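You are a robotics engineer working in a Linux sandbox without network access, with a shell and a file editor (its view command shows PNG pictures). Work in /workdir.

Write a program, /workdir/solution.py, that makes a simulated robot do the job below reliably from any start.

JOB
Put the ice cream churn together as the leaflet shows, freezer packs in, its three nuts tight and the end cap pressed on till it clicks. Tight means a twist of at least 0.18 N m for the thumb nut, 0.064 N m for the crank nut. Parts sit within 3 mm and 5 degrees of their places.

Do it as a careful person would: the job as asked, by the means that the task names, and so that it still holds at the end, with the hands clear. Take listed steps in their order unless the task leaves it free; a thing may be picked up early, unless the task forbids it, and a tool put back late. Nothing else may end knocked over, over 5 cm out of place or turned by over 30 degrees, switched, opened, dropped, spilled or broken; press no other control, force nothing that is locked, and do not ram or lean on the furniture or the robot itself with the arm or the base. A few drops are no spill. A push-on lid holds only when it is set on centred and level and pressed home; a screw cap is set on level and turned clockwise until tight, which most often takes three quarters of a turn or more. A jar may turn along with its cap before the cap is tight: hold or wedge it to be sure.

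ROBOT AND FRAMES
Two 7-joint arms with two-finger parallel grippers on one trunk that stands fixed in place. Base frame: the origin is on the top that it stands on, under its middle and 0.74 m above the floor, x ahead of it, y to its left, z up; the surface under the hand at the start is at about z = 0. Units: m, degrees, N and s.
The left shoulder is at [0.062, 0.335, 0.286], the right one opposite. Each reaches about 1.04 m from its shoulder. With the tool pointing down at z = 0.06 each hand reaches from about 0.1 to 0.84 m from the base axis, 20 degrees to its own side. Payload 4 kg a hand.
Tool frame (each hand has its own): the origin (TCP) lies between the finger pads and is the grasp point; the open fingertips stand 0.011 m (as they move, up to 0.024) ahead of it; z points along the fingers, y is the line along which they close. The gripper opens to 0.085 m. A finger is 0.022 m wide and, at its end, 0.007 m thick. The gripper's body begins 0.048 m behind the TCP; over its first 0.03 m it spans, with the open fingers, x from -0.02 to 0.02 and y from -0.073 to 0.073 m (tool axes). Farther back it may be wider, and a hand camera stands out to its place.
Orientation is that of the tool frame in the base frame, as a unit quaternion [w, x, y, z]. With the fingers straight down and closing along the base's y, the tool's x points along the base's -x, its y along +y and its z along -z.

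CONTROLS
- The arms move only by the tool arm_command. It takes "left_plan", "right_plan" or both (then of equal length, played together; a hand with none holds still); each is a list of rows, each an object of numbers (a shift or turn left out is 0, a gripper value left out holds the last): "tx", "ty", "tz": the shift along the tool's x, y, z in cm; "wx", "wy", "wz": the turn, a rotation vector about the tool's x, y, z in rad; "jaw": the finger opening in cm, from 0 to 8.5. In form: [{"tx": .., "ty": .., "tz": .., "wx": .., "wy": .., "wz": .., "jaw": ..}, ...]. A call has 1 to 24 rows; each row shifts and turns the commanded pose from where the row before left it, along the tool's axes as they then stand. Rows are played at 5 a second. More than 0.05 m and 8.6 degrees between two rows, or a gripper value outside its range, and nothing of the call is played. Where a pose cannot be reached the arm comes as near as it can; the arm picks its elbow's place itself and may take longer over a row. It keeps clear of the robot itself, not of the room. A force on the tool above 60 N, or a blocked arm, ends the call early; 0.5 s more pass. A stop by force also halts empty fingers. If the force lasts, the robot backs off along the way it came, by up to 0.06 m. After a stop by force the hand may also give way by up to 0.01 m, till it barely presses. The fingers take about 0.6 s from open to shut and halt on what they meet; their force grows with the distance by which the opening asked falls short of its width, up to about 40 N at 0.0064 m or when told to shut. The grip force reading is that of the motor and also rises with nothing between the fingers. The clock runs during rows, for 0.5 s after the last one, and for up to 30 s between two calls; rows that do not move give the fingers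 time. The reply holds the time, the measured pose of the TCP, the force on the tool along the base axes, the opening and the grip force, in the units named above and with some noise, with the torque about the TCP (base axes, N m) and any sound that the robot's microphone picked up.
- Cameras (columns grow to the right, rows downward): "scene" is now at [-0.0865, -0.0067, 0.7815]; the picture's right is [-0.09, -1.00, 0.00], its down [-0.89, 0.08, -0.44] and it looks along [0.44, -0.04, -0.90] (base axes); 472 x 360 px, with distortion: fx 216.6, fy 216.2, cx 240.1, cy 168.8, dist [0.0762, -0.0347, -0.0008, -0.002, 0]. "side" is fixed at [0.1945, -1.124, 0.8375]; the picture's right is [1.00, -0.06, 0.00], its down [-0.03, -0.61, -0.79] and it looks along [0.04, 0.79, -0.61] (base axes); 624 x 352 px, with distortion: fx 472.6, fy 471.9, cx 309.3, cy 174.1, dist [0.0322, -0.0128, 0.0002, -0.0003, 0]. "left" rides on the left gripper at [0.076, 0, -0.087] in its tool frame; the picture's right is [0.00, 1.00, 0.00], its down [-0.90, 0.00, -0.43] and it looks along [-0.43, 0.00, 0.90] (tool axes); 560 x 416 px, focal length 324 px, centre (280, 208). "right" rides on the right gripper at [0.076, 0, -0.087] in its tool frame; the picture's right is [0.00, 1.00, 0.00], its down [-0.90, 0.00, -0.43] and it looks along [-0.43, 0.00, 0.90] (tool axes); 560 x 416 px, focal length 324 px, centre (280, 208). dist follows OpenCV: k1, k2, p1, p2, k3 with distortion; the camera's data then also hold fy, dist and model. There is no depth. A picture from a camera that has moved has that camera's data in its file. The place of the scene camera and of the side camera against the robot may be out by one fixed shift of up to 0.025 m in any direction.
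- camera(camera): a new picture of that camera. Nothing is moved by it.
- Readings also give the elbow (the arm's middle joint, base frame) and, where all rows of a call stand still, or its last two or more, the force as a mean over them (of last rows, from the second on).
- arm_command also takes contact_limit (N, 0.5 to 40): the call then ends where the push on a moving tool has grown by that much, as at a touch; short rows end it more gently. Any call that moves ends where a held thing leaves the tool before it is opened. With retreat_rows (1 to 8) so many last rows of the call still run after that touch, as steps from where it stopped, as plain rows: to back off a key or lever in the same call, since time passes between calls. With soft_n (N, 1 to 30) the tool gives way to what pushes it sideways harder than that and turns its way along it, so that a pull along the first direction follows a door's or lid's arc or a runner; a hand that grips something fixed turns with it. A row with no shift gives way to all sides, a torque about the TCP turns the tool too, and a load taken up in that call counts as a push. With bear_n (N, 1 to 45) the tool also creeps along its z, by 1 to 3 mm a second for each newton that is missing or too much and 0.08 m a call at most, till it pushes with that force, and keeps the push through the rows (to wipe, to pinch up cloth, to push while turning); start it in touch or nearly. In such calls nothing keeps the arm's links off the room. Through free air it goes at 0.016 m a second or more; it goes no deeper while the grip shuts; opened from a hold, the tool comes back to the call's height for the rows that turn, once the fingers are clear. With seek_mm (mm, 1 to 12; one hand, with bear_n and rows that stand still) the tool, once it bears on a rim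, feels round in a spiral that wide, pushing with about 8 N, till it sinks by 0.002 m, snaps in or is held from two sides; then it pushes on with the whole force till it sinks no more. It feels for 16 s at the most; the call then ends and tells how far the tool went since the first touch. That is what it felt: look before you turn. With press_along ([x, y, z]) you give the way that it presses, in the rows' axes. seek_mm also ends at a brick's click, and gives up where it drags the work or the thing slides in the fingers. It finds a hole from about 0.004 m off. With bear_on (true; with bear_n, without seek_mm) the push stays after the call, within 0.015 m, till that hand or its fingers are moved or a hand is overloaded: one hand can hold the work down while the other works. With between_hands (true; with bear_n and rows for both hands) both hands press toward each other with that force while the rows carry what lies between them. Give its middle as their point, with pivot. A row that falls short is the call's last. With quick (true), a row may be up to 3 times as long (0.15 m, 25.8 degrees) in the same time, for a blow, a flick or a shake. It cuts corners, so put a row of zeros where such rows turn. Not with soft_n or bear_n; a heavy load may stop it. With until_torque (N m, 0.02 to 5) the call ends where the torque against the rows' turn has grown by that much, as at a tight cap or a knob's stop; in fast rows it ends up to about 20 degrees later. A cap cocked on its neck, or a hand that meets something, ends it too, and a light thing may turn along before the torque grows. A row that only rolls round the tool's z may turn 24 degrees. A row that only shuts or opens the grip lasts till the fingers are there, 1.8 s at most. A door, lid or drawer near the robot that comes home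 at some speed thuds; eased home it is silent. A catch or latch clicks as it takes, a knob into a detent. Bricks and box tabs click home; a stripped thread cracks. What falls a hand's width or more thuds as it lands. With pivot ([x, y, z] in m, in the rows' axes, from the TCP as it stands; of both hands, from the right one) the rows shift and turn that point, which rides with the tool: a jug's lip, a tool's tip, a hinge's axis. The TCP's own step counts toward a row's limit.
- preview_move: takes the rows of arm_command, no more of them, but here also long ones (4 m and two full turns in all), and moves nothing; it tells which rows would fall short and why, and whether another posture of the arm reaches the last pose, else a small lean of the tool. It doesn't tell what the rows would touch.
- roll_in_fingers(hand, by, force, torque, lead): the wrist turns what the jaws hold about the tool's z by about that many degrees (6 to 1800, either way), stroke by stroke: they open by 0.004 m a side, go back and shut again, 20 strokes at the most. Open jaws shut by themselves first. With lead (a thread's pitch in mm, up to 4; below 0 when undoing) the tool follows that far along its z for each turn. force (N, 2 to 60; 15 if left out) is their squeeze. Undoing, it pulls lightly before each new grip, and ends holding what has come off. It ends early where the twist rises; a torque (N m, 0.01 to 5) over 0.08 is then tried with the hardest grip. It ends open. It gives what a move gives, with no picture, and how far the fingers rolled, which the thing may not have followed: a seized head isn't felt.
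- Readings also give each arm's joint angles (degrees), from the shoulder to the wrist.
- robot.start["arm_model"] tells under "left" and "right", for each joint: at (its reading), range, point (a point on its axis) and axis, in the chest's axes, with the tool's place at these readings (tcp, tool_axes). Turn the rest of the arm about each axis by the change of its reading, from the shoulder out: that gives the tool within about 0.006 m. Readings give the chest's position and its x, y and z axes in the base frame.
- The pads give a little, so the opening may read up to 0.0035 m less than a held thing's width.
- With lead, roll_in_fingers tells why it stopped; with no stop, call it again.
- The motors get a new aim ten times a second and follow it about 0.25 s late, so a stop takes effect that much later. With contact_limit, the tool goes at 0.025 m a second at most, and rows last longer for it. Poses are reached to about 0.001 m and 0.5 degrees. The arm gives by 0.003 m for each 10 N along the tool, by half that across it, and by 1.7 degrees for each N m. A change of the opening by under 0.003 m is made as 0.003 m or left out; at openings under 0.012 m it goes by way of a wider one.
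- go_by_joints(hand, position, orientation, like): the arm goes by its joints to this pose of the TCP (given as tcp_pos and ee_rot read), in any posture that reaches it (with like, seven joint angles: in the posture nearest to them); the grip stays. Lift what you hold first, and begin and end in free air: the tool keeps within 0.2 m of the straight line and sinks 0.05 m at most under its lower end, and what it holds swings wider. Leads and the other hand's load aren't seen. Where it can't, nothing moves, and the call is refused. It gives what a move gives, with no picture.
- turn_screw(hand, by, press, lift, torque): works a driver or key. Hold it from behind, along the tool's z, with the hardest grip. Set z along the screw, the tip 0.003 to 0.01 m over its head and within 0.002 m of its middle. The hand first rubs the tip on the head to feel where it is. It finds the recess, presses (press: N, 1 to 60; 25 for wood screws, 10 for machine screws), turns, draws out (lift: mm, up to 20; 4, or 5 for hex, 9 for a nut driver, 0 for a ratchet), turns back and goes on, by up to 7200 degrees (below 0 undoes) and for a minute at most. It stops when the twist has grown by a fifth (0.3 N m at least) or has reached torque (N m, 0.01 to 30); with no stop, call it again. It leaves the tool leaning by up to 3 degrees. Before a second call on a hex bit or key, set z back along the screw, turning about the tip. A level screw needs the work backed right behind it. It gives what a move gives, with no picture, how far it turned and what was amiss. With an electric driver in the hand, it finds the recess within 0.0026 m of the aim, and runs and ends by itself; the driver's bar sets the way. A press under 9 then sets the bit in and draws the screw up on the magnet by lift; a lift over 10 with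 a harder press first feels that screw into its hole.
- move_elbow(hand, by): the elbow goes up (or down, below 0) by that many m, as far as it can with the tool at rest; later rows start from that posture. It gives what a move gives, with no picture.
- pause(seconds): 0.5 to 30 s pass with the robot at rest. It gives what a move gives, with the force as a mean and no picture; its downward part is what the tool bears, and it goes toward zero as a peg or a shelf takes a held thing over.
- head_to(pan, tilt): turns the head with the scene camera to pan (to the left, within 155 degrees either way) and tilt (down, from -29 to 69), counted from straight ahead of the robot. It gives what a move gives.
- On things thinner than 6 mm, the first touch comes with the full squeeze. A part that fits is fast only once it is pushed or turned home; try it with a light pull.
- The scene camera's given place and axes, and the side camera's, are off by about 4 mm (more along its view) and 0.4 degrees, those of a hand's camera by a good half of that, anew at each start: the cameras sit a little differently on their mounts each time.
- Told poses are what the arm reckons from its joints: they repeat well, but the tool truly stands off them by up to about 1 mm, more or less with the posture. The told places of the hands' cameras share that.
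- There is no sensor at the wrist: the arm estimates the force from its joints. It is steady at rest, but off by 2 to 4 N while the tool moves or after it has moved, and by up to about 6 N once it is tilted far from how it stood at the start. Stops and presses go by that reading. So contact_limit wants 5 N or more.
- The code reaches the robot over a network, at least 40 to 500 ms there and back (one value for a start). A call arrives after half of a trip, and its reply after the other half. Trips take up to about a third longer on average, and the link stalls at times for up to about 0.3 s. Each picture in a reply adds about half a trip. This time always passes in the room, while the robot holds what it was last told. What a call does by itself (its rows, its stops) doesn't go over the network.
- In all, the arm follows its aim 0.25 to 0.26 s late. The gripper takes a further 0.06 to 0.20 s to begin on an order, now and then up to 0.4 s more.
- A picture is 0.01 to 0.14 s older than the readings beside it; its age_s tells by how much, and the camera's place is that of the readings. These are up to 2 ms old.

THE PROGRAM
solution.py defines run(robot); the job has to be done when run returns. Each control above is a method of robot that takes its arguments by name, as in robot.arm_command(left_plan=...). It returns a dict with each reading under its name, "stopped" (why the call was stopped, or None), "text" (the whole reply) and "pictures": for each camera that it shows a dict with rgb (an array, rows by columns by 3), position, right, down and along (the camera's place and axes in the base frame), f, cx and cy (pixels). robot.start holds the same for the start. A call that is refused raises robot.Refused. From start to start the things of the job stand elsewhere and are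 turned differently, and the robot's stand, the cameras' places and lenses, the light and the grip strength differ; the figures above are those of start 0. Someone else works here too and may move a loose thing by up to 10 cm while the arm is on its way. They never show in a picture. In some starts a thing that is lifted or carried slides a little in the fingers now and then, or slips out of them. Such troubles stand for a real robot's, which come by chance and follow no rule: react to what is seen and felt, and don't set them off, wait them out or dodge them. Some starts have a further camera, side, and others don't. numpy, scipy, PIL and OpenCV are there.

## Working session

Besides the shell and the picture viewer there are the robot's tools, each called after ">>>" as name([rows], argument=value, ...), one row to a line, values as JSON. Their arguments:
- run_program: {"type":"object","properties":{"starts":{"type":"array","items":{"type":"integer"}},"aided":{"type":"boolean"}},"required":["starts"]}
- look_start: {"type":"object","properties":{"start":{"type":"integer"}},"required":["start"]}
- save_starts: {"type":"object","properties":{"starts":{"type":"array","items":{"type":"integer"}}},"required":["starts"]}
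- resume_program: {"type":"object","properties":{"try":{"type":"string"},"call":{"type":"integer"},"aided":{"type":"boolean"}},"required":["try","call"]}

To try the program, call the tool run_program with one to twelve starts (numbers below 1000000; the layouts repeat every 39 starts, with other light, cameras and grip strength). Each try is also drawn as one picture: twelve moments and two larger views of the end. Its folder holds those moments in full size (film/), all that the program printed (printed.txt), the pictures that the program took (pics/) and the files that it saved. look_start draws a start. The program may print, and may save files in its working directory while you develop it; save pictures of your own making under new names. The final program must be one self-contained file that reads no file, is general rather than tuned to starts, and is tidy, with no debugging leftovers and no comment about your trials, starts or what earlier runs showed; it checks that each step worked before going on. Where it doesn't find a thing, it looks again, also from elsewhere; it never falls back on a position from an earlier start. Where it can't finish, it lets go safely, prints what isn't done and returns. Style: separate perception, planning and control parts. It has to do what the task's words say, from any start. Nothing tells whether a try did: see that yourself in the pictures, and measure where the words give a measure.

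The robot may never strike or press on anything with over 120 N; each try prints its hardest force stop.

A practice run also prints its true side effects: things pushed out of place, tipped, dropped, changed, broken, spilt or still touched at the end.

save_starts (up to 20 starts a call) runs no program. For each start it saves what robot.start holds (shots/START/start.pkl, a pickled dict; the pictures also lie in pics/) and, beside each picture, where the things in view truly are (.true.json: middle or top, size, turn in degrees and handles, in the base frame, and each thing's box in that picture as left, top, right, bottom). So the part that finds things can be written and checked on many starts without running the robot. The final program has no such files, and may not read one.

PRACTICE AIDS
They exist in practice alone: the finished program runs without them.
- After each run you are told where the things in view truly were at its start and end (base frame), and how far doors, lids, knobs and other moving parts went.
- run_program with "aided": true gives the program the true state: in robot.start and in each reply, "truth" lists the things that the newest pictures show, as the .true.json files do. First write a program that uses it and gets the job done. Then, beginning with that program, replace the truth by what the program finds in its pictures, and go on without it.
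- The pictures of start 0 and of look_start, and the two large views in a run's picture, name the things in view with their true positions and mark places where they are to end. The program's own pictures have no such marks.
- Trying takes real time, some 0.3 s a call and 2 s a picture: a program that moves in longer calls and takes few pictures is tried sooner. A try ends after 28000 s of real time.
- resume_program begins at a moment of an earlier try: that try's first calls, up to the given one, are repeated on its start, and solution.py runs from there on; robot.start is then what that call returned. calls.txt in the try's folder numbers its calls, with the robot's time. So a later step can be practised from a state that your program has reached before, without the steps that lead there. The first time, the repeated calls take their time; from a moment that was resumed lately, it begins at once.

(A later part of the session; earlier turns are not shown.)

```bash
cd /workdir; cat src/00_head.py src/10_geometry.py src/20_shapes.py src/25_parts.py
```

```text
"""Assemble the ice cream churn of the leaflet with two arms and their hand cameras.

The file has five parts: geometry and shapes, perception (pictures to poses), planning (poses
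to grasps, views and paths), control (moves of the arms) and the job itself.
Lengths are in metres and angles in degrees, except in part drawings, which are in millimetres.
"""
import itertools
from contextlib import contextmanager, nullcontext
from dataclasses import dataclass, replace
from functools import lru_cache, partial

import cv2
import numpy as np
from scipy.spatial import ConvexHull, cKDTree
from scipy.spatial.transform import Rotation

MM = 0.001
UP = np.array([0.0, 0.0, 1.0])


# ======================================================================================
# Geometry: poses are 4 x 4 matrices
# ======================================================================================

def shift(x=0.0, y=0.0, z=0.0):
    pose = np.eye(4)
    pose[:3, 3] = x, y, z
    return pose


def turn(axis, degrees):
    """Rotation about the axis 'x', 'y' or 'z'."""
    i, j = {"x": (1, 2), "y": (2, 0), "z": (0, 1)}[axis]
    c, s = np.cos(np.radians(degrees)), np.sin(np.radians(degrees))
    pose = np.eye(4)
    pose[[i, i, j, j], [i, j, i, j]] = c, -s, s, c
    return pose


def make_pose(rotation, position):
    pose = np.eye(4)
    pose[:3, :3], pose[:3, 3] = rotation, position
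    return pose


def nudge(step):
    """Pose of a shift and a rotation vector (rad), given as six numbers."""
    return make_pose(cv2.Rodrigues(np.array(step[3:], float))[0], step[:3])


def step_of(pose):
    """The inverse of nudge."""
    return np.r_[pose[:3, 3], Rotation.from_matrix(pose[:3, :3]).as_rotvec()]


def inverse(pose):
    return make_pose(pose[:3, :3].T, -pose[:3, :3].T @ pose[:3, 3])


def apply(pose, points):
    return np.asarray(points) @ pose[:3, :3].T + pose[:3, 3]


def raised(pose, height):
    return shift(z=height) @ pose


def metres(pose):
    """A pose of a drawing, brought from millimetres to metres."""
    return make_pose(pose[:3, :3], pose[:3, 3] * MM)


def unit(vectors):
    return vectors / np.maximum(np.linalg.norm(vectors, axis=-1, keepdims=True), 1e-12)


def wrap(degrees, period=360.0):
    return (degrees + period / 2) % period - period / 2


def bearing(vector):
    return np.degrees(np.arctan2(vector[1], vector[0]))


def heading_vector(degrees):
    return turn("z", degrees)[:3, 0]


def angle_between(a, b):
    return np.degrees(np.arccos(np.clip(unit(a) @ unit(b), -1, 1)))


def tilt_of(pose):
    return angle_between(pose[:3, 2], UP)


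def gap(a, b):
    """Distance between the origins of two poses."""
    return np.linalg.norm(a[:3, 3] - b[:3, 3])


def swing(a, b):
    """The least rotation that takes direction a to direction b."""
    axis = np.cross(a, b)
    return nudge(np.r_[0, 0, 0, unit(axis) * np.arctan2(np.linalg.norm(axis), np.dot(a, b))])


def levelled(pose):
    """The pose turned about its origin so that its z points up."""
    return make_pose(swing(pose[:3, 2], UP)[:3, :3] @ pose[:3, :3], pose[:3, 3])


def yaw_of(pose):
    return bearing(levelled(pose)[:3, 0])


def blend(a, b, share):
    """The pose a share of the way from a to b."""
    rotation = step_of(inverse(a) @ b) * [0, 0, 0, share, share, share]
    return make_pose((a @ nudge(rotation))[:3, :3], a[:3, 3] + share * (b[:3, 3] - a[:3, 3]))


def thinned(points, cell):
    """One of the points from each cube of a size."""
    return points[np.unique(np.floor(points / cell), axis=0, return_index=True)[1]]


class Shape:
    """A rigid body drawn in millimetres, as sharp edges, smooth walls and opaque triangles."""

    def __init__(self):
        self.edges, self.walls, self.triangles, self.hulls = [], [], [], []

    def _loft(self, rings, at, sharp_rings, sharp_sides):
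        """Join closed polygons of equal corner count; returns their corners in metres."""
        rings = [apply(at, ring) * MM for ring in rings]
        for ring, sharp in zip(rings, sharp_rings):
            if sharp:
                self.edges += zip(ring, np.roll(ring, -1, axis=0))
        for a, b in zip(rings, rings[1:]):
            a_next, b_next = np.roll(a, -1, axis=0), np.roll(b, -1, axis=0)
            self.triangles += [*zip(a, a_next, b_next), *zip(a, b_next, b)]
            if sharp_sides and abs((a[0] - b[0]) @ at[:3, 2]) > 0.1 * MM:
                self.edges += zip(a, b)
        return rings

    def lathe(self, profile, at=np.eye(4), sides=32, smooth=()):
        """Body of revolution; the profile (radius, height) runs outward, up and inward again."""
        angles = np.linspace(0, 2 * np.pi, sides, endpoint=False)
        rings = [np.c_[r * np.cos(angles), r * np.sin(angles), np.full(sides, z)]
                 for r, z in profile]
        sharp = [r > 0 and i not in smooth for i, (r, _) in enumerate(profile)]
        rings = self._loft(rings, at, sharp, False)
        for (r0, z0), (r1, z1), a, b in zip(profile, profile[1:], rings, rings[1:]):
            if z1 > z0:
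                self.walls.append((a.mean(0), b.mean(0), r0 * MM, r1 * MM))
                self.hulls.append(np.r_[a[::2], b[::2]])
        return self

    def tube(self, outer, inner, z0, z1, at=np.eye(4)):
        """Box with the half sizes outer and a square-cornered hole with the half sizes inner."""
        corners = np.array([(1, 1), (-1, 1), (-1, -1), (1, -1)])
        levels = [(inner, z0), (outer, z0), (outer, z1), (inner, z1), (inner, z0)]
        rings = [np.c_[corners * half, np.full(4, z)] for half, z in levels]
        hollow = max(inner) > 0
        rings = self._loft(rings[:4 + hollow], at, [hollow, True, True, hollow, False], False)
        self.edges += zip(rings[1], rings[2])
        self.hulls.append(np.r_[rings[1], rings[2]])
        return self

    def box(self, half, z0, z1, at=np.eye(4)):
        return self.tube(half, (0, 0), z0, z1, at)

    def prism(self, outline, z0, z1, at=np.eye(4), smooth=False):
        """Extruded polygon that runs anticlockwise and is star-shaped about its middle."""
        outline = np.asarray(outline, float)
        middle = np.tile(outline.mean(0), (len(outline), 1))
        levels = [(middle, z0), (outline, z0), (outline, z1), (middle, z1)]
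        rings = [np.c_[ring, np.full(len(ring), z)] for ring, z in levels]
        rings = self._loft(rings, at, [False, True, True, False], not smooth)
        self.hulls.append(np.r_[rings[1], rings[2]])
        return self

    def finish(self, spacing=1.5):
        """Sample the edges and the surface; returns the shape, ready for use."""
        self.spacing = spacing * MM
        self.triangles = np.array(self.triangles).reshape(-1, 3, 3)
        sides = self.triangles[:, 1:] - self.triangles[:, :1]
        area = np.linalg.norm(np.cross(sides[:, 0], sides[:, 1]), axis=1) / 2
        self.triangles, area = self.triangles[area > 1e-10], area[area > 1e-10]
        self.edge_points, self.edge_tangents = sample_segments(self.edges, self.spacing)
        self.corners = np.unique(self.triangles.reshape(-1, 3).round(6), axis=0)
        random = np.random.default_rng(0)
        count = int(area.sum() / (2 * self.spacing) ** 2)
        chosen = self.triangles[random.choice(len(area), count, p=area / area.sum())]
        inner = np.einsum("nk,nkj->nj", random.dirichlet((1, 1, 1), count), chosen)
        self.surface = np.r_[inner, self.edge_points[::2]]
        self.fine, self.coarse = thinned(self.surface, 2.5 * MM), thinned(self.surface, 10 * MM)
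        self.centre = inner.mean(0) if count else np.zeros(3)
        self.low, self.high = self.corners.min(0), self.corners.max(0)
        self.middle = (self.low + self.high) / 2
        self.radius = np.linalg.norm(self.corners - self.middle, axis=1).max()
        return self

    def contours(self, eye):
        """Points and tangents of all lines that may show from the eye, hidden or not."""
        outlines = []
        for a, b, r0, r1 in self.walls:
            length = np.linalg.norm(b - a)
            axis = (b - a) / length
            height = (eye - a) @ axis
            out = eye - a - height * axis
            cos = (r0 + height * (r1 - r0) / length) / max(np.linalg.norm(out), 1e-9)
            if abs(cos) < 1:
                out = unit(out)
                side = np.sqrt(1 - cos * cos) * np.cross(axis, out)
                outlines += [(a + r0 * v, b + r1 * v) for v in (cos * out + side, cos * out - side)]
        points, tangents = sample_segments(outlines, self.spacing)
        return np.r_[self.edge_points, points], np.r_[self.edge_tangents, tangents]


def sample_segments(segments, spacing):
    """Evenly spaced points along a list of segments, with their directions."""
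    if not len(segments):
        return np.zeros((0, 3)), np.zeros((0, 3))
    segments = np.array(segments)
    spans = segments[:, 1] - segments[:, 0]
    lengths = np.maximum(np.linalg.norm(spans, axis=1), 1e-9)
    ends = np.cumsum(lengths)
    stations = np.arange(spacing / 2, ends[-1], spacing)
    index = np.searchsorted(ends, stations)
    back = (ends[index] - stations) / lengths[index]
    return segments[index, 1] - back[:, None] * spans[index], unit(spans[index])


def fingertip(opening):
    """How far the fingertips stand ahead of the TCP."""
    return np.sqrt(0.0571 ** 2 - (opening / 2 - 0.0056) ** 2) - 0.0328


def gripper_blocks(opening):
    """Convex pieces of a hand: (half width along x, middle in x, outline in y and z), in mm."""
    a, tip = opening / 2 / MM, fingertip(opening) / MM
    finger = [(11, 0, [(a, tip - 38), (a + 7.5, tip - 38), (a + 7.5, tip), (a, tip)]),
              (8, 0, [(a + 7, tip - 38), (a + 14, tip - 38), (a + 13, tip - 7), (a + 7, tip - 5)]),
              (20, 0, [(5, -84), (19, -84), (a + 15, tip - 46), (a + 12, tip - 36),
                       (a + 1, tip - 40)]),
              (14, 0, [(a + 8, tip - 48), (48, -80), (66 + a / 7, -72 - a / 3),
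                       (a + 31, tip - 40), (a + 14, tip - 34)])]
    mirrored = [(half, x, [(-y, z) for y, z in outline[::-1]]) for half, x, outline in finger]
    body = [(20, 0, [(-45, -90), (45, -90), (42, -72), (20, -48), (-20, -48), (-42, -72)])]
    return finger + mirrored + body


@lru_cache(maxsize=None)
def gripper_shape(half_millimetres):
    shape = Shape()
    for half, x, outline in gripper_blocks(half_millimetres * MM / 2):
        shape.prism(outline, x - half, x + half, turn("z", 90) @ turn("x", 90))
    return shape.finish(8)


def gripper_bodies(view):
    if view.tool is None:
        return []
    return [(gripper_shape(round(2 * view.opening / MM)), view.tool)]


def rod(a, b, radius, rings=2):
    """Rings of points round a thick line."""
    ring = np.array([heading_vector(angle) for angle in range(0, 360, 30)]) * radius
    ring = ring @ swing(UP, unit(b - a))[:3, :3].T
    return np.concatenate([middle + ring for middle in np.linspace(a, b, rings)])


def block(xs, ys, zs):
    return np.array(list(itertools.product(xs, ys, zs))) * MM


def hand_hulls(opening):
    """Convex pieces of a hand with its camera and wrist, in the tool frame."""
    housings = [block((30, 100), (-25, 25), (-125, -76)), block((-62, 0), (-25, 25), (-130, -82)),
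                block((0, 88), (-50, 50), (-190, -140)),
                rod(-0.078 * UP, -0.2 * UP, 0.042), rod(-0.15 * UP, -0.36 * UP, 0.052)]
    return gripper_shape(round(2 * opening / MM)).hulls + housings


MAST = [rod(np.zeros(3), 0.1 * UP, 0.055, 8), block((-110, 0, 85), (-35, 0, 35), (70, 100, 135)),
        rod(np.array([-0.02, 0, 0.1]), np.array([-0.1, 0, 0.85]), 0.05, 40)]
LINK_RADIUS = 0.053
WALL = 0.76


# ======================================================================================
# The parts of the churn, each drawn upright on its origin, and the things around them
# ======================================================================================

FLOOR = 12.0
SLEEVES = [turn("z", angle) @ shift(62.5) for angle in (45, 135, 225, 315)]
STUDS = [shift(104), shift(-104)]
CRANK_PIN = shift(70)
BOARD = 8.0
STAND = shift(122, -90)
THREAD = 1 * MM


def draw_tub():
    shape = Shape().lathe([(0, 0), (85.4, 0), (93, 126), (83.8, 126), (80.4, FLOOR), (0, FLOOR)],
                          sides=64)
    shape.lathe([(48.7, FLOOR), (48.7, 20.5), (44.6, 20.5), (44.6, FLOOR)], sides=48, smooth=(0, 3))
    for sleeve in SLEEVES:
        shape.tube((13.3, 30.6), (11.4, 28.4), FLOOR, 35, sleeve)
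    for stud, angle in zip(STUDS, (0, 180)):
        shape.lathe([(9.1, 126), (9.1, 150), (0, 150)], stud)
        shape.lathe([(3, 150), (3, 167), (2, 168), (0, 168)], stud, sides=16, smooth=(1,))
        shape.prism([(89, 100), (115.2, 120), (115.2, 126), (89, 126)], -12.9, 12.9,
                    turn("z", angle) @ turn("x", 90))
    return shape.finish(1.5)


def draw_can():
    shape = Shape().lathe([(0, 0), (43, 0), (44, 1), (44, 118), (41.7, 118), (41.7, 4), (0, 4)],
                          sides=48, smooth=(1, 5))
    return shape.lathe([(8, 4), (8, 17), (4.5, 17), (4.5, 4)], smooth=(0,)).finish(1.2)


def draw_shaft():
    shape = Shape().lathe([(0, 0), (3, 0), (4, 1.5), (4, 14.5)], sides=16, smooth=(2, 3))
    shape.lathe([(0, 14.5), (10, 14.5), (10, 17.5), (0, 17.5)])
    shape.box((4, 4), 17.5, 166).box((3.2, 3.2), 169.3, 169.4)
    return shape.lathe([(3, 169.4), (3, 179), (1.9, 180), (0, 180)], sides=16,
                       smooth=(0, 1)).finish(0.8)


def draw_paddle():
    shape = Shape().tube((9, 9), (5.3, 5.3), 0, 28)
    for angle in (0, 90, 180, 270):
        shape.box((14.5, 1.6), 1.5, 19.4, turn("z", angle) @ shift(23.5))
    return shape.finish(0.8)


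def draw_lid():
    return Shape().lathe([(6.3, 6), (36.1, 6), (36.1, 0), (38.9, 0), (40.7, 1.8), (40.7, 6),
                          (46, 6), (46, 9), (14, 9), (14, 22), (6.9, 22), (6.3, 21), (6.3, 6)],
                         sides=48, smooth=(12,)).finish(1)


def draw_pack():
    shape = Shape().box((26.5, 9.9), 0.5, 95.3)
    shape.edges = []
    corners = np.array(list(itertools.product((-25.3, 25.3), (-8.7, 8.7), (1.7, 94.1)))) * MM
    shape.walls += [(a, b, 1.7 * MM, 1.7 * MM) for a, b in itertools.combinations(corners, 2)
                    if np.count_nonzero(a - b) == 1]
    return shape.lathe([(8.45, 95.8), (8.45, 109), (7.5, 110), (0, 110)], smooth=(1,)).finish(1)


def draw_bridge():
    end = [(104 + 13 * np.cos(t), 13 * np.sin(t)) for t in np.linspace(0.1, 2.26, 10)]
    ring = [(19 * np.cos(t), 19 * np.sin(t)) for t in np.linspace(0.74, 1.47, 5)]
    half = end + ring + [(-x, y) for x, y in (end + ring)[::-1]]
    shape = Shape().prism(half + [(x, -y) for x, y in half[::-1]], 0, 8, smooth=True)
    for hole, radius in zip([np.eye(4), *STUDS], (9.3, 5, 5)):
        shape.lathe([(radius, 8)], hole)
    return shape.finish(1)


def draw_collar(hole, neck, shoulder, radius, height):
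    return Shape().lathe([(hole, 0), (neck, 0), (neck, shoulder), (radius, shoulder),
                          (radius, height), (hole, height), (hole, 0)], smooth=(6,)).finish(0.7)


def draw_crank():
    shape = Shape().tube((11.3, 11.3), (4.55, 4.55), 0, 16).box((33.5, 8), 0, 8, shift(44.8))
    return shape.lathe([(4, 8), (4, 56), (3.6, 56), (3.6, 63), (2.55, 64), (0, 64)], CRANK_PIN,
                       sides=16, smooth=(2, 3)).finish(0.8)


def draw_grip():
    return Shape().lathe([(5.1, 0), (9.9, 0), (11.7, 15), (11.7, 30), (9.9, 45), (5.6, 45),
                          (5.1, 44), (5.1, 0)], smooth=(2, 3, 7)).finish(0.7)


def draw_dome(hole, radius, shoulder, top, height):
    return Shape().lathe([(hole, 0), (radius, 0), (radius, shoulder), (top, height),
                          (0, height)]).finish(0.6)


def draw_pack_board():
    shape = Shape().box((150, 135), 0, BOARD)
    for x in (-120, -60, 0, 60):
        shape.tube((15, 32), (12.4, 29), BOARD, 33, shift(x, -90))
    return shape.lathe([(12, BOARD), (12, 25.5), (5, 25.5)], STAND).finish(2)


def draw_bridge_board():
    shape = Shape().box((150, 140), 0, BOARD)
    for x in (-55, 55):
        shape.box((4, 24), BOARD, 18, shift(x, 110))
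    return shape.finish(2)


def draw_leaflet():
    return Shape().prism([(0, 0), (286, 0), (143, 259)], -210.5, 210.5, turn("x", 90)).finish(3)


def draw_lugs():
    shape = Shape()
    for stud in STUDS:
        shape.box((11, 12.9), 120, 126, stud).lathe([(9.1, 126), (9.1, 150)], stud)
    return shape.finish(3)


@dataclass(frozen=True)
class Hold:
    """A place to grip a part (mm): the fingers close along one of the azimuths about its z.

    They reach depth below the point, and may lean by up to slant when the part is fitted;
    a hold without a slant only serves to stand the part up.
    """

    point: tuple
    width: float
    depth: float
    slant: float = None
    azimuths: tuple = tuple(range(0, 360, 15))


@dataclass(eq=False)
class Kind:
    """A sort of thing: how it looks, how it may lie and where it is gripped.

    turns is the order of its symmetry about z (0 if round), patch the piece of it that has the
    colour, and perches the heights, besides table and board, at which it may be laid out.
    """

    name: str
    shape: Shape
    colour: str
    turns: int = 0
    count: int = 1
    rests: tuple = ()
    holds: tuple = ()
    patch: Shape = None
    perches: tuple = ()
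    loose: bool = True

    def __post_init__(self):
        self.patch = self.patch or self.shape
        self.rests = (np.eye(4), *self.rests)


ON_SIDE, ON_END, OVER = turn("x", 90), turn("y", 90), turn("x", 180)
TUMBLED = (turn("x", 25), turn("x", 52), ON_SIDE, OVER)
SQUARE, ACROSS, ALONG = (0, 90, 180, 270), (90, 270), (0, 180)

TUB = Kind("tub", draw_tub(), "red", 2, patch=draw_lugs())
CAN = Kind("can", draw_can(), "grey", patch=Shape().lathe([(44, 117), (44, 118)]).finish(3),
           holds=tuple(Hold(tuple(108 * UP + 42.85 * heading_vector(angle)), 4, 10, 20,
                            (angle, angle + 180)) for angle in range(0, 360, 30)))
SHAFT = Kind("shaft", draw_shaft(), "pale", 4, rests=(turn("x", 92),), perches=(11,),
             holds=(Hold((0, 0, 155), 8, 12, 60, SQUARE),))
PADDLE = Kind("paddle", draw_paddle(), "pale", 4, 3, (OVER,),
              (Hold((0, 0, 24), 18, 3.5, 20, SQUARE),))
LID = Kind("lid", draw_lid(), "red", rests=(turn("x", 160),),
           holds=(Hold((0, 0, 16), 28, 5.5, 20),))
PACK = Kind("freezer pack", draw_pack(), "blue", 2, 4,
            (ON_SIDE, ON_END, turn("x", 45), turn("y", 45)),
            (Hold((0, 0, 103), 16.9, 6, 20), Hold((0, 0, 70), 20.8, 14, None, ACROSS),
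             *(Hold((0, 0, z), 54, 14, None, ALONG) for z in (80, 55, 25))),
            Shape().box((27, 10.4), 0, 95.8).finish(3))
BRIDGE = Kind("bridge", draw_bridge(), "red", 2, perches=(18,),
              holds=(Hold((0, 0, 4), 38, 7, 38, ACROSS),))
THUMB_NUT = Kind("thumb nut", draw_collar(3.7, 8.1, 4, 12.8, 14), "yellow", 0, 2, TUMBLED,
                 (Hold((0, 0, 9), 26, 6, 0),))
BUSHING = Kind("bushing", draw_collar(6, 9, 8.2, 14, 18), "pale", 0, 1, TUMBLED,
               (Hold((0, 0, 13.5), 28, 4, 30),))
CRANK = Kind("crank", draw_crank(), "pale", 1,
             rests=tuple(turn("x", angle) for angle in (20, -20, 92, -92)),
             holds=(Hold((0, 0, 9), 22.4, 6.5, 30, ACROSS), Hold((70, 0, 36), 7.8, 12)))
GRIP = Kind("crank grip", draw_grip(), "brown", rests=(ON_SIDE,),
            holds=(Hold((0, 0, 27), 23.4, 11, 60), Hold((0, 0, 38), 22.6, 4), Hold((0, 0, 8), 22.6, 18)))
CRANK_NUT = Kind("crank nut", draw_dome(3, 12.6, 13.2, 10.75, 17.3), "green", 0, 1, TUMBLED,
                 (Hold((0, 0, 8), 25.6, 5, 0),))
CAP = Kind("end cap", draw_dome(3, 8.82, 11, 5.96, 14.2), "black", 0, 1, TUMBLED,
           (Hold((0, 0, 7), 18.1, 4.5, 0), Hold((0, 0, 5), 18.1, 18)))
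PACK_BOARD = Kind("pack board", draw_pack_board(), "plywood", 1, loose=False)
BRIDGE_BOARD = Kind("bridge board", draw_bridge_board(), "plywood", 1, loose=False)
LEAFLET = Kind("leaflet", draw_leaflet(), "print", 2, loose=False)
BOARDS = (PACK_BOARD, BRIDGE_BOARD)
SEARCH_ORDER = (TUB, LEAFLET, PACK_BOARD, BRIDGE_BOARD, CAN, PACK, LID, BRIDGE, SHAFT, THUMB_NUT,
                CRANK_NUT, PADDLE, CRANK, BUSHING, GRIP, CAP)
```

```bash
cd /workdir; cat src/70_arm.py src/75_worker.py; cat dev/trace.py; cat dev/lg.sh
```

```text
# ======================================================================================
# Control: moves of one arm
# ======================================================================================

class Trouble(Exception):
    """A step did not go as planned."""


class Failure(Exception):
    """A step went wrong in a way that another try would not mend."""


def poses_between(start, target, pace):
    """Even steps from one pose to another."""
    angle = np.degrees(np.linalg.norm(step_of(inverse(start) @ target)[3:]))
    count = int(max(gap(start, target) / pace, angle / 8)) + 1
    return [blend(start, target, (index + 1) / count) for index in range(count)]


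def row_of(start, target):
    step = step_of(inverse(start) @ target) * [100, 100, 100, 1, 1, 1]
    return dict(zip(("tx", "ty", "tz", "wx", "wy", "wz"), step.tolist()))


@dataclass
class Load:
    """A thing in a hand, with its pose in the tool frame."""

    thing: Thing
    hold: Hold
    in_hand: np.ndarray


class Arm:
    """An arm with its hand and its camera."""

    def __init__(self, robot, side):
        self.robot, self.side, self.readings = robot, side, robot.start
        self.sign = 1 if side == "left" else -1
        self.kinematics = Kinematics(robot.start["arm_model"][side], robot.start["chest position"])
        self.camera = HandCamera(robot.start["pictures"][side], self.pose, self.opening)
        self.parking = shift(0.24, 0.66 * self.sign, 0.38) @ pointing(62 * self.sign)
        self.parking_joints = self.kinematics.solve(self.parking)
        self.load, self.lost = None, None

    @property
    def pose(self):
        w, x, y, z = self.readings[self.side + "_ee_rot"]
        return make_pose(Rotation.from_quat([x, y, z, w]).as_matrix(),
                         self.readings[self.side + "_tcp_pos"])

    @property
    def joints(self):
        return np.array(self.readings[self.side + "_joint angles"])

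    @property
    def opening(self):
        return self.readings[self.side + "_width"]

    @property
    def burden(self):
        return self.load and (self.load.thing.kind, self.load.in_hand)

    @property
    def part(self):
        """The pose of the part in the hand."""
        return self.pose @ self.load.in_hand

    def hulls(self, joints=None):
        return self.kinematics.hulls(self.joints if joints is None else joints, self.opening)

    def look(self):
        picture = self.robot.camera(camera=self.side)["pictures"][self.side]
        return self.camera.view(picture, self.opening)

    def call(self, control, **arguments):
        """Use a control of the robot and keep its readings; returns why it stopped, or None."""
        try:
            self.readings = control(**arguments)
        except self.robot.Refused as refusal:
            raise Trouble(f"the {self.side} arm refused a move: {refusal}") from refusal
        stopped = self.readings["stopped"]
        if self.load and ("left the tool" in (stopped or "")
                          or self.opening < (self.load.hold.width - 3.2) * MM):
            self.load.thing.pose = self.part
            self.lost, self.load = self.load.thing, None
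            raise Trouble(f"the {self.lost.kind.name} slipped out of the fingers")
        return stopped

    def play(self, rows, **options):
        """Play rows of any number; returns why they were stopped, or None."""
        for first in range(0, len(rows), 24):
            plan = {self.side + "_plan": rows[first:first + 24]}
            if stopped := self.call(self.robot.arm_command, **plan, **options):
                return stopped
        return None

    def _line(self, target, pace):
        """Rows for a straight move that eases into its end."""
        poses = [self.pose, *poses_between(self.pose, target, pace)]
        if gap(*poses[-2:]) > 0.012:
            poses[-1:] = [blend(*poses[-2:], share) for share in (0.6, 0.9, 1)]
        return [row_of(a, b) for a, b in zip(poses, poses[1:])]

    def glide(self, target, jaw=None):
        """Move on a straight line through free air."""
        rows = self._line(target, 0.03)
        if jaw is not None:
            rows[0]["jaw"] = jaw * 100
        if stopped := self.play(rows):
            raise Trouble(f"the {self.side} arm was stopped: {stopped}")

    def feel(self, target, pace=0.005):
        """Move gently toward a pose; returns whether something was touched."""
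        return bool(self.play(self._line(target, pace), contact_limit=7))

    def set_jaw(self, opening):
        self.play([{"jaw": float(np.clip(opening * 100, 0, 8.5))}])

    def swing_to(self, joints):
        """Move by the joints to a posture."""
        target = self.kinematics.forward(joints)[2]
        x, y, z, w = Rotation.from_matrix(target[:3, :3]).as_quat().tolist()
        if stopped := self.call(self.robot.go_by_joints, hand=self.side, like=joints.tolist(),
                                position=target[:3, 3].tolist(), orientation=[w, x, y, z]):
            raise Trouble(f"the {self.side} arm was stopped: {stopped}")

    def press(self, force, **options):
        """Push straight down with a force; returns whether a click was heard."""
        down = (-self.pose[2, :3]).tolist()
        self.play([{"tz": 0}] * 10, bear_n=force, press_along=down, **options)
        return any(sound in self.readings["text"] for sound in ("snap", "click"))

    def roll(self, degrees, torque):
        """Turn a nut between the fingers; returns the degrees and whether the torque was reached."""
        stopped = self.call(self.robot.roll_in_fingers, hand=self.side, by=degrees, force=15,
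                            torque=torque, lead=float(np.sign(degrees) * THREAD / MM))
        rolled = np.copysign(self.readings.get("fingers rolled", degrees), degrees)
        return rolled, "torque asked for" in (stopped or "")


# ======================================================================================
# Control: looking, travelling, gripping and putting down
# ======================================================================================

# Where a hand's camera stands for a survey: x, y toward the arm's own side, and the pitch.
STATIONS = ((0.23, 0.10, 15), (0.42, 0.10, 20), (0.44, 0.33, 20), (0.28, 0.30, 5),
            (0.37, 0.53, 18), (0.17, 0.55, 8))
FURTHER_STATIONS = ((0.15, 0.02, 12), (0.33, -0.02, 15), (0.50, 0.22, 15), (0.33, 0.20, 5),
                    (0.47, 0.48, 15), (0.27, 0.46, 0), (0.28, 0.68, 15), (0.08, 0.60, 5))


class Worker:
    """Both arms at the table, with what they know of it."""

    def __init__(self, robot):
        self.arms = [Arm(robot, side) for side in ("left", "right")]
        self.scene = Scene()
        self.planner = Planner(self.scene, self.arms)
        self.other = self.planner.other

    def look(self, arm):
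        view = arm.look()
        view.tint = arm.camera.tint
        view.robot = [*MAST, *arm.hulls()[:2], *self.other(arm).hulls(),
                      *hulls_of(*gripper_bodies(view)[0])]
        if arm.load:
            view.robot += hulls_of(arm.load.thing.kind.shape, view.tool @ arm.load.in_hand)
        return view

    def travel(self, arm, target):
        """Bring the tool to a pose in free air, over whatever is in the way."""
        route = self.planner.route(arm, target)
        if route is None:
            raise Trouble(f"the {arm.side} arm has no free way")
        rise, stops = route
        if gap(rise, arm.kinematics.forward(arm.joints)[2]) > 0.002:
            arm.glide(raised(arm.pose, rise[2, 3] - arm.pose[2, 3]))
        for joints in stops:
            arm.swing_to(joints)
        if gap(target, arm.pose) > 0.003:
            arm.glide(target)
        if gap(target, arm.pose) > 0.01:
            raise Trouble(f"the {arm.side} arm fell short")

    def park(self, arm):
        if gap(arm.pose, arm.parking) > 0.03:
            self.travel(arm, arm.parking)

    def view_from(self, arm, x, y, pitch, height=0.46):
        """A picture with the hand's camera over a point, or None if it cannot get there."""
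        axes = pointing(bearing(np.array([x, y]) - arm.kinematics.shoulder[:2]), pitch)
        target = shift(*([x, y, height] - apply(axes, arm.camera.mount[:3, 3]))) @ axes
        if self.planner.route(arm, target) is None:
            return None
        self.travel(arm, target)
        return self.look(arm)

    def survey(self, stations):
        """Pictures of the whole table from above, taken by one hand after the other."""
        views = []
        for arm in self.arms:
            self.park(self.other(arm))
            arm.set_jaw(0.085)
            own = [view for x, y, pitch in stations[::arm.sign]
                   if (view := self.view_from(arm, x, y * arm.sign, pitch))]
            if arm.camera.tint is None:
                arm.camera.tint = table_tint(own)
            for view in own:
                view.tint = arm.camera.tint
            views += own
        return views

    def overlook(self, arm, point):
        """Pictures of the surroundings of a point, from above and from several sides."""
        views = []
        for angle in range(0, 360, 90):
            x, y, _ = point + 0.09 * heading_vector(angle)
            if view := self.view_from(arm, x, y, 18, 0.42):
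                views.append(view)
        return views

    def take_stock(self):
        """Find the table and all things on it."""
        views = self.survey(STATIONS)
        self.scene.outline_table(views)
        self.scene.stock(views)
        if any(len(self.scene.all_of(kind)) < kind.count for kind in SEARCH_ORDER):
            self.scene.stock(views + self.survey(FURTHER_STATIONS))

    def search(self, kind, arm=None, near=None):
        """Look for a missing thing: round a point if one is given, and then everywhere."""
        if arm:
            thing = self.scene.find(kind, self.overlook(arm, near), near, 0.25)
            if thing and thing.score >= Scene.SURE:
                self.scene.things.append(thing)
                return
        views = []
        for stations, least in ((STATIONS, 0.6), (FURTHER_STATIONS, Scene.LIKELY)):
            views += self.survey(stations)
            thing = self.scene.find(kind, views)
            if thing and thing.score >= least:
                self.scene.things.append(thing)
                return
        raise Trouble(f"the {kind.name} is nowhere to be seen")

    def side_view(self, arm, thing):
        """A picture of a thing from another direction than the hand now sees it."""
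        space = self.planner.space(arm, posture=self.other(arm).joints)
        start = arm.pose
        for angle, axis in itertools.product((25, -25, 15, -15), "xy"):
            pivot = make_pose(start[:3, :3], thing.middle)
            pose = pivot @ turn(axis, angle) @ inverse(pivot) @ raised(start, 0.03)
            path = [arm.kinematics.solve(blend(start, pose, share)) for share in (0.3, 0.6, 1)]
            if all(joints is not None for joints in path) and space.passable(
                    arm.kinematics, path, arm.opening, None, 0.012):
                arm.glide(pose)
                view = self.look(arm)
                arm.glide(start)
                return [view]
        return []

    def inspect(self, arm, thing):
        """Measure a thing from close by; one that is not there counts as lost."""
        views, before = [self.look(arm)], thing.pose
        seen = self.scene.update(thing, views)
        plain = tilt_of(thing.pose) < 1 and self.scene.is_level(
            thing.middle, np.hypot(*thing.kind.shape.high[:2]) + 0.004)
        if not seen or not (plain or gap(before, thing.pose) < 1.5 * MM):
            seen = self.scene.update(thing, views + self.side_view(arm, thing))
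        if not seen:
            self.scene.things.remove(thing)
            self.scene.ghosts.append(thing)
            arm.lost = thing
            raise Trouble(f"the {thing.kind.name} is not where it was")

    def approach(self, things, seat):
        """Bring a hand over one of some things and check it from there; returns the transfer."""
        for attempt in range(5):
            transfer = self.planner.transfer(things, seat)
            if transfer is None:
                raise Trouble(f"the {seat.kind.name} cannot be gripped where it lies")
            pick, arm, things = transfer.pick, transfer.pick.arm, [transfer.thing]
            step = step_of(inverse(arm.pose) @ pick.standoff)
            if attempt and np.linalg.norm(step[:3]) < 0.02 and np.linalg.norm(step[3:]) < 0.6:
                return transfer
            self.park(self.other(arm))
            if abs(arm.opening - pick.opening) > 0.02:
                arm.set_jaw(pick.opening)
            with self.on_trial(arm, pick.tool):
                self.travel(arm, pick.standoff)
            self.inspect(arm, transfer.thing)
        raise Trouble(f"the {seat.kind.name} is hard to make out")

    @contextmanager
    def on_trial(self, arm, tool):
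        """A pose of the tool that leads to trouble is avoided afterwards."""
        try:
            yield
        except Trouble:
            if not arm.lost:
                self.planner.avoid(arm, tool)
            raise

    def close_on(self, pick):
        """Move in from the standoff and shut the fingers; backs out if the part is not met."""
        arm = pick.arm
        arm.glide(pick.standoff, jaw=pick.opening)
        if not arm.feel(pick.tool @ shift(z=-0.015)):
            arm.feel(pick.tool, 0.003)
        if gap(arm.pose, pick.tool) < 2.5 * MM:
            arm.set_jaw(0)
            if abs(arm.opening / MM + 0.4 - pick.hold.width) < 2.5:
                return
            arm.set_jaw(pick.opening)
        arm.glide(pick.standoff)
        raise Trouble(f"the {arm.side} hand missed its grip")

    def grip(self, thing, pick):
        arm = pick.arm
        with self.on_trial(arm, pick.tool):
            self.close_on(pick)
        in_hand = inverse(arm.pose) @ pick.part
        off_centre = apply(in_hand, np.array(pick.hold.point) * MM)[1]
        arm.load = Load(thing, pick.hold, shift(y=-off_centre) @ in_hand)
        self.scene.things.remove(thing)

    def check_load(self, arm, view):
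        """Measure how a part sits in the hand."""
        load = arm.load
        near = [thing.body for thing in self.scene.things if gap(thing.pose, view.tool) < 0.3]
        fit = fit_in_hand(load.thing.kind, load.hold, view.tool @ load.in_hand, view, near)
        load.in_hand = inverse(view.tool) @ fit.pose
        return fit

    def let_go(self, arm, pose):
        """Open the fingers on a part that is then at a pose."""
        load, arm.load = arm.load, None
        load.thing.pose = pose
        self.scene.things.append(load.thing)
        arm.set_jaw((load.hold.width + 7) * MM)

    def put_down(self, arm, goal):
        """Set the part in a hand down on the table."""
        with self.on_trial(arm, goal @ inverse(arm.load.in_hand)):
            self.travel(arm, raised(goal, 0.04) @ inverse(arm.load.in_hand))
        self.check_load(arm, self.look(arm))
        tool = goal @ inverse(arm.load.in_hand)
        if not arm.feel(raised(tool, 0.008)):
            arm.feel(raised(tool, -4 * MM), 0.002)
        if arm.pose[2, 3] - tool[2, 3] > 5 * MM:
            self.planner.avoid(arm, tool)
            raise Trouble("something is in the way on the table")
        self.let_go(arm, goal)
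        arm.glide(raised(arm.pose, 0.05))

    def fetch(self, things, seat):
        """Take one of some things so that it can go to a seat; returns the arm and the goal."""
        for _ in range(5):
            transfer = self.approach(things, seat)
            self.grip(transfer.thing, transfer.pick)
            if transfer.goals.final:
                return transfer.pick.arm, transfer.goal
            self.put_down(transfer.pick.arm, transfer.goal)
            things = [transfer.thing]
        raise Trouble(f"the {seat.kind.name} could not be stood up")

    def recover(self):
        """After trouble: put down what is held, and look for what was lost."""
        for arm in self.arms:
            if arm.load:
                goal = self.planner.spot_for_load(arm)
                if goal is None:
                    raise Trouble(f"there is no room for the {arm.load.thing.kind.name}")
                self.put_down(arm, goal)
            if arm.lost:
                lost, arm.lost = arm.lost, None
                if arm.pose[2, 3] < 0.25:
                    arm.feel(raised(arm.pose, 0.08))
                arm.set_jaw(0.07)
                self.search(lost.kind, arm, lost.middle * [1, 1, 0])


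# ---- development tracing
import pickle, os, time, traceback, resource, re
np.set_printoptions(precision=2, suppress=True, linewidth=200)
LOG = open('log.txt', 'w'); CALLS = [0]; NV = [0]; T0 = time.time(); SIM = [0]; START = [None]; EVENTS = []
def fmt(a):
    if isinstance(a, (float, np.floating)): return f'{a:.3g}'
    if isinstance(a, np.ndarray): return '[' + ' '.join(f'{x:.1f}' for x in a.ravel()) + ']'
    if isinstance(a, (tuple, list)): return '(' + ' '.join(map(fmt, a)) + ')'
    return str(a)
def note(*a): print(*map(fmt, a), file=LOG, flush=True)
def delta(a, b):
    """b against a: mm in the base frame and degrees"""
    return fmt((b[:3, 3] - a[:3, 3]) / MM) + fmt(np.degrees(Rotation.from_matrix(b[:3, :3] @ a[:3, :3].T).as_rotvec()))
class Traced:
    def __init__(s, r): s._r = r; s.start = r.start; s.Refused = r.Refused
    def __getattr__(s, n):
        f = getattr(s._r, n)
        def g(**k):
            CALLS[0] += 1
            try: r = f(**k)
            except s.Refused as e: note('  REFUSED', n, e); raise
            SIM[0] = r.get('time', SIM[0])
            extra = [l for l in r.get('text', '').split('\n') if l and not l.startswith(('left_', 'right_', 'time', 'chest', 'head', 'left joints', 'right joints'))]
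            side = k.get('hand') or ('left' if 'left_plan' in k else 'right')
            if n != 'camera' and (r.get('stopped') or extra) and not (n[0] == 'r' and len(extra) == 2 and k['by'] == 540):
                txt = '|'.join(extra); st = r.get('stopped')
                if st and st in txt: st = ''
                note('  #', CALLS[0], n[:4], side[0], {a: b for a, b in k.items() if 'plan' not in a and a not in ('position', 'orientation', 'like', 'press_along', 'hand')}, 'F', np.array(r[side + '_wrist_force']), st or '', txt[:500])
            return r
        return g
def wrapm(cls, name):
    def deco(f):
        old = getattr(cls, name); setattr(cls, name, lambda self, *a, **k: f(old, self, *a, **k))
    return deco
@wrapm(Worker, 'look')
def _(old, self, arm):
    v = old(self, arm); NV[0] += 1
    pickle.dump(dict(v.__dict__, side=arm.side, things=[(t.kind.name, t.pose) for t in self.scene.things], call=CALLS[0],
                     load=arm.load and (arm.load.thing.kind.name, arm.load.in_hand, arm.load.hold.point)), open(f'v{NV[0]:03d}.pkl', 'wb'))
    return v
@wrapm(Scene, 'stock')
def _(old, self, views):
    old(self, views); note('stock', *[f'{t.kind.name}:{t.score:.2f}' + (f'/{tilt_of(t.pose):.0f}deg' if tilt_of(t.pose) > 2 else '') for t in self.things])
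@wrapm(Scene, 'update')
def _(old, self, thing, views, *a):
    before = thing.pose; r = old(self, thing, views, *a); note('  update', f'v{NV[0]}', thing.kind.name, r, delta(before, thing.pose), 'tilt', tilt_of(thing.pose), 'score', thing.score); return r
@wrapm(Planner, 'transfer')
def _(old, self, things, seat):
    t0 = time.process_time(); t = old(self, things, seat)
    note('  plan', *([t.pick.arm.side, t.thing.middle / MM, 'pitch', t.pick.pitch, 'hold', t.thing.kind.holds.index(t.pick.hold), 'cost', t.cost, 'final' if t.goals.final else f'to {fmt(t.goal[:3, 3] / MM)} tilt {tilt_of(t.goal):.0f}'] if t else ['NONE']), f'{time.process_time() - t0:.1f}s'); return t
@wrapm(Worker, 'grip')
def _(old, self, thing, pick):
    old(self, thing, pick); note('  grip', CALLS[0], 'w', pick.arm.opening / MM, delta(pick.tool, pick.arm.pose))
@wrapm(Worker, 'check_load')
def _(old, self, arm, view):
    before = arm.load.in_hand; f = old(self, arm, view); m = shift(*np.array(arm.load.hold.point) * MM)
    note('  inhand', f'v{NV[0]}', delta(before @ m, arm.load.in_hand @ m), 'sup', f.support, f.count); return f
@wrapm(Job, 'refit')
def _(old, self, arm, view, thing, spread, pose=None):
    f = old(self, arm, view, thing, spread, pose)
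    if pose is None: note('    refit', f'v{NV[0]}', thing.kind.name, delta(thing.pose, f.pose), 'sup', f.support, f.count)
    return f
@wrapm(Job, 'measure')
def _(old, self, arm, seat, thing, lift):
    f = old(self, arm, seat, thing, lift); note('  measure', f'v{NV[0]}', thing.kind.name, delta(seat.place(thing.pose), f.pose), 'sup', f.support, f.count); return f
@wrapm(Job, 'lower')
def _(old, self, arm, seat):
    r = old(self, arm, seat); note('  lower', bool(r), 'short', self.shortfall(arm, seat) / MM, delta(seat.nearest(arm.part), arm.part)); return r
@wrapm(Arm, 'roll')
def _(old, self, *a):
    before = self.pose; r = old(self, *a); note('  roll', r, 'fingers rolled' in self.readings, delta(before, self.pose), 'z', self.pose[2, 3] / MM, 't', SIM[0]); return r
@wrapm(Arm, 'swing_to')
def _(old, self, joints):
    try: old(self, joints)
    except Trouble: note('  swing', self.side, self.joints, joints); raise
@wrapm(Arm, 'press')
def _(old, self, force, **k):
    before = self.pose; r = old(self, force, **k); note('  press', force, r, delta(before, self.pose)); return r
@wrapm(Worker, 'close_on')
def _(old, self, pick):
    try: old(self, pick)
    finally: note('  close', pick.arm.side, 'w', pick.arm.opening / MM)
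@wrapm(Worker, 'search')
def _(old, self, kind, *a, **k):
    old(self, kind, *a, **k); t = self.scene.things[-1]; note('  found', f'v{NV[0]}', t.kind.name, t.middle / MM, 'tilt', tilt_of(t.pose), t.score)
_init = Exception.__init__
def _trouble(self, *a):
    _init(self, *a); note('  TROUBLE', CALLS[0], f'v{NV[0]}', *a); EVENTS.append(str(a[0]))
Trouble.__init__ = Failure.__init__ = _trouble
@wrapm(Job, 'prepared')
def _(old, job, seat):
    note('== step', len(job.churn), seat.kind.name, 'call', CALLS[0], f't {SIM[0]:.0f} real {time.time() - T0:.0f} rss', resource.getrusage(0).ru_maxrss // 1024)
    st = dict(things=[(t.kind.name, t.pose, t.score) for t in job.scene.things], churn=[job.scene.things.index(t) for t in job.churn], clutter=job.scene.clutter, table=job.scene.table,
              arms=[dict(kin=a.kinematics.__dict__, cam=a.camera.__dict__, readings={k: v for k, v in a.readings.items() if k not in ('pictures',)}) for a in job.arms], call=CALLS[0], start=START[0])
    name = f'state{len(job.churn):02d}'
    while os.path.exists(name + '.pkl'): name += 'r'
    pickle.dump(st, open(name + '.pkl', 'wb'))
    return old(job, seat)
_job_init = Job.__init__
def _make(job, robot):
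    if not (robot.start.get('time', 0) > 0 or 'arm_model' not in robot.start):
        START[0] = dict(robot.start, pictures={k: v for k, v in robot.start['pictures'].items() if k in ('left', 'right')}); return _job_init(job, robot)
    st = pickle.load(open(open('/workdir/tmp/resume.txt').read().strip(), 'rb')); K = {k.name: k for k in SEARCH_ORDER}
    robot.start = START[0] = st['start']; _job_init(job, robot)
    job.scene.things += [Thing(K[n], p, s) for n, p, s in st['things']]; job.churn = [job.scene.things[i] for i in st['churn']]
    job.scene.clutter, job.scene.table = st['clutter'], st['table']
    for a, d in zip(job.arms, st['arms']): a.camera.__dict__.update(d['cam']); a.readings = d['readings']
    CALLS[0] = st['call']
Job.__init__ = _make
_run = run
def run(robot):
    try: _run(Traced(robot))
    except Exception as e:
        note(traceback.format_exc()); print('CRASH', repr(e))
    note('== end', CALLS[0], f't {SIM[0]:.0f} real {time.time() - T0:.0f} rss', resource.getrusage(0).ru_maxrss // 1024); print(len(EVENTS), 'troubles')
#!/bin/bash
# lg.sh run from-pattern lines width [r: keep refits]
sed -E 's/: the force on the tool changed.*tool got//' /workdir/runs/$1/log.txt | grep -v -E "${5:-    refit}" | awk -v p="$2" '$0~p{f=1} f' | head -${3:-60} | cut -c1-${4:-200}
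```

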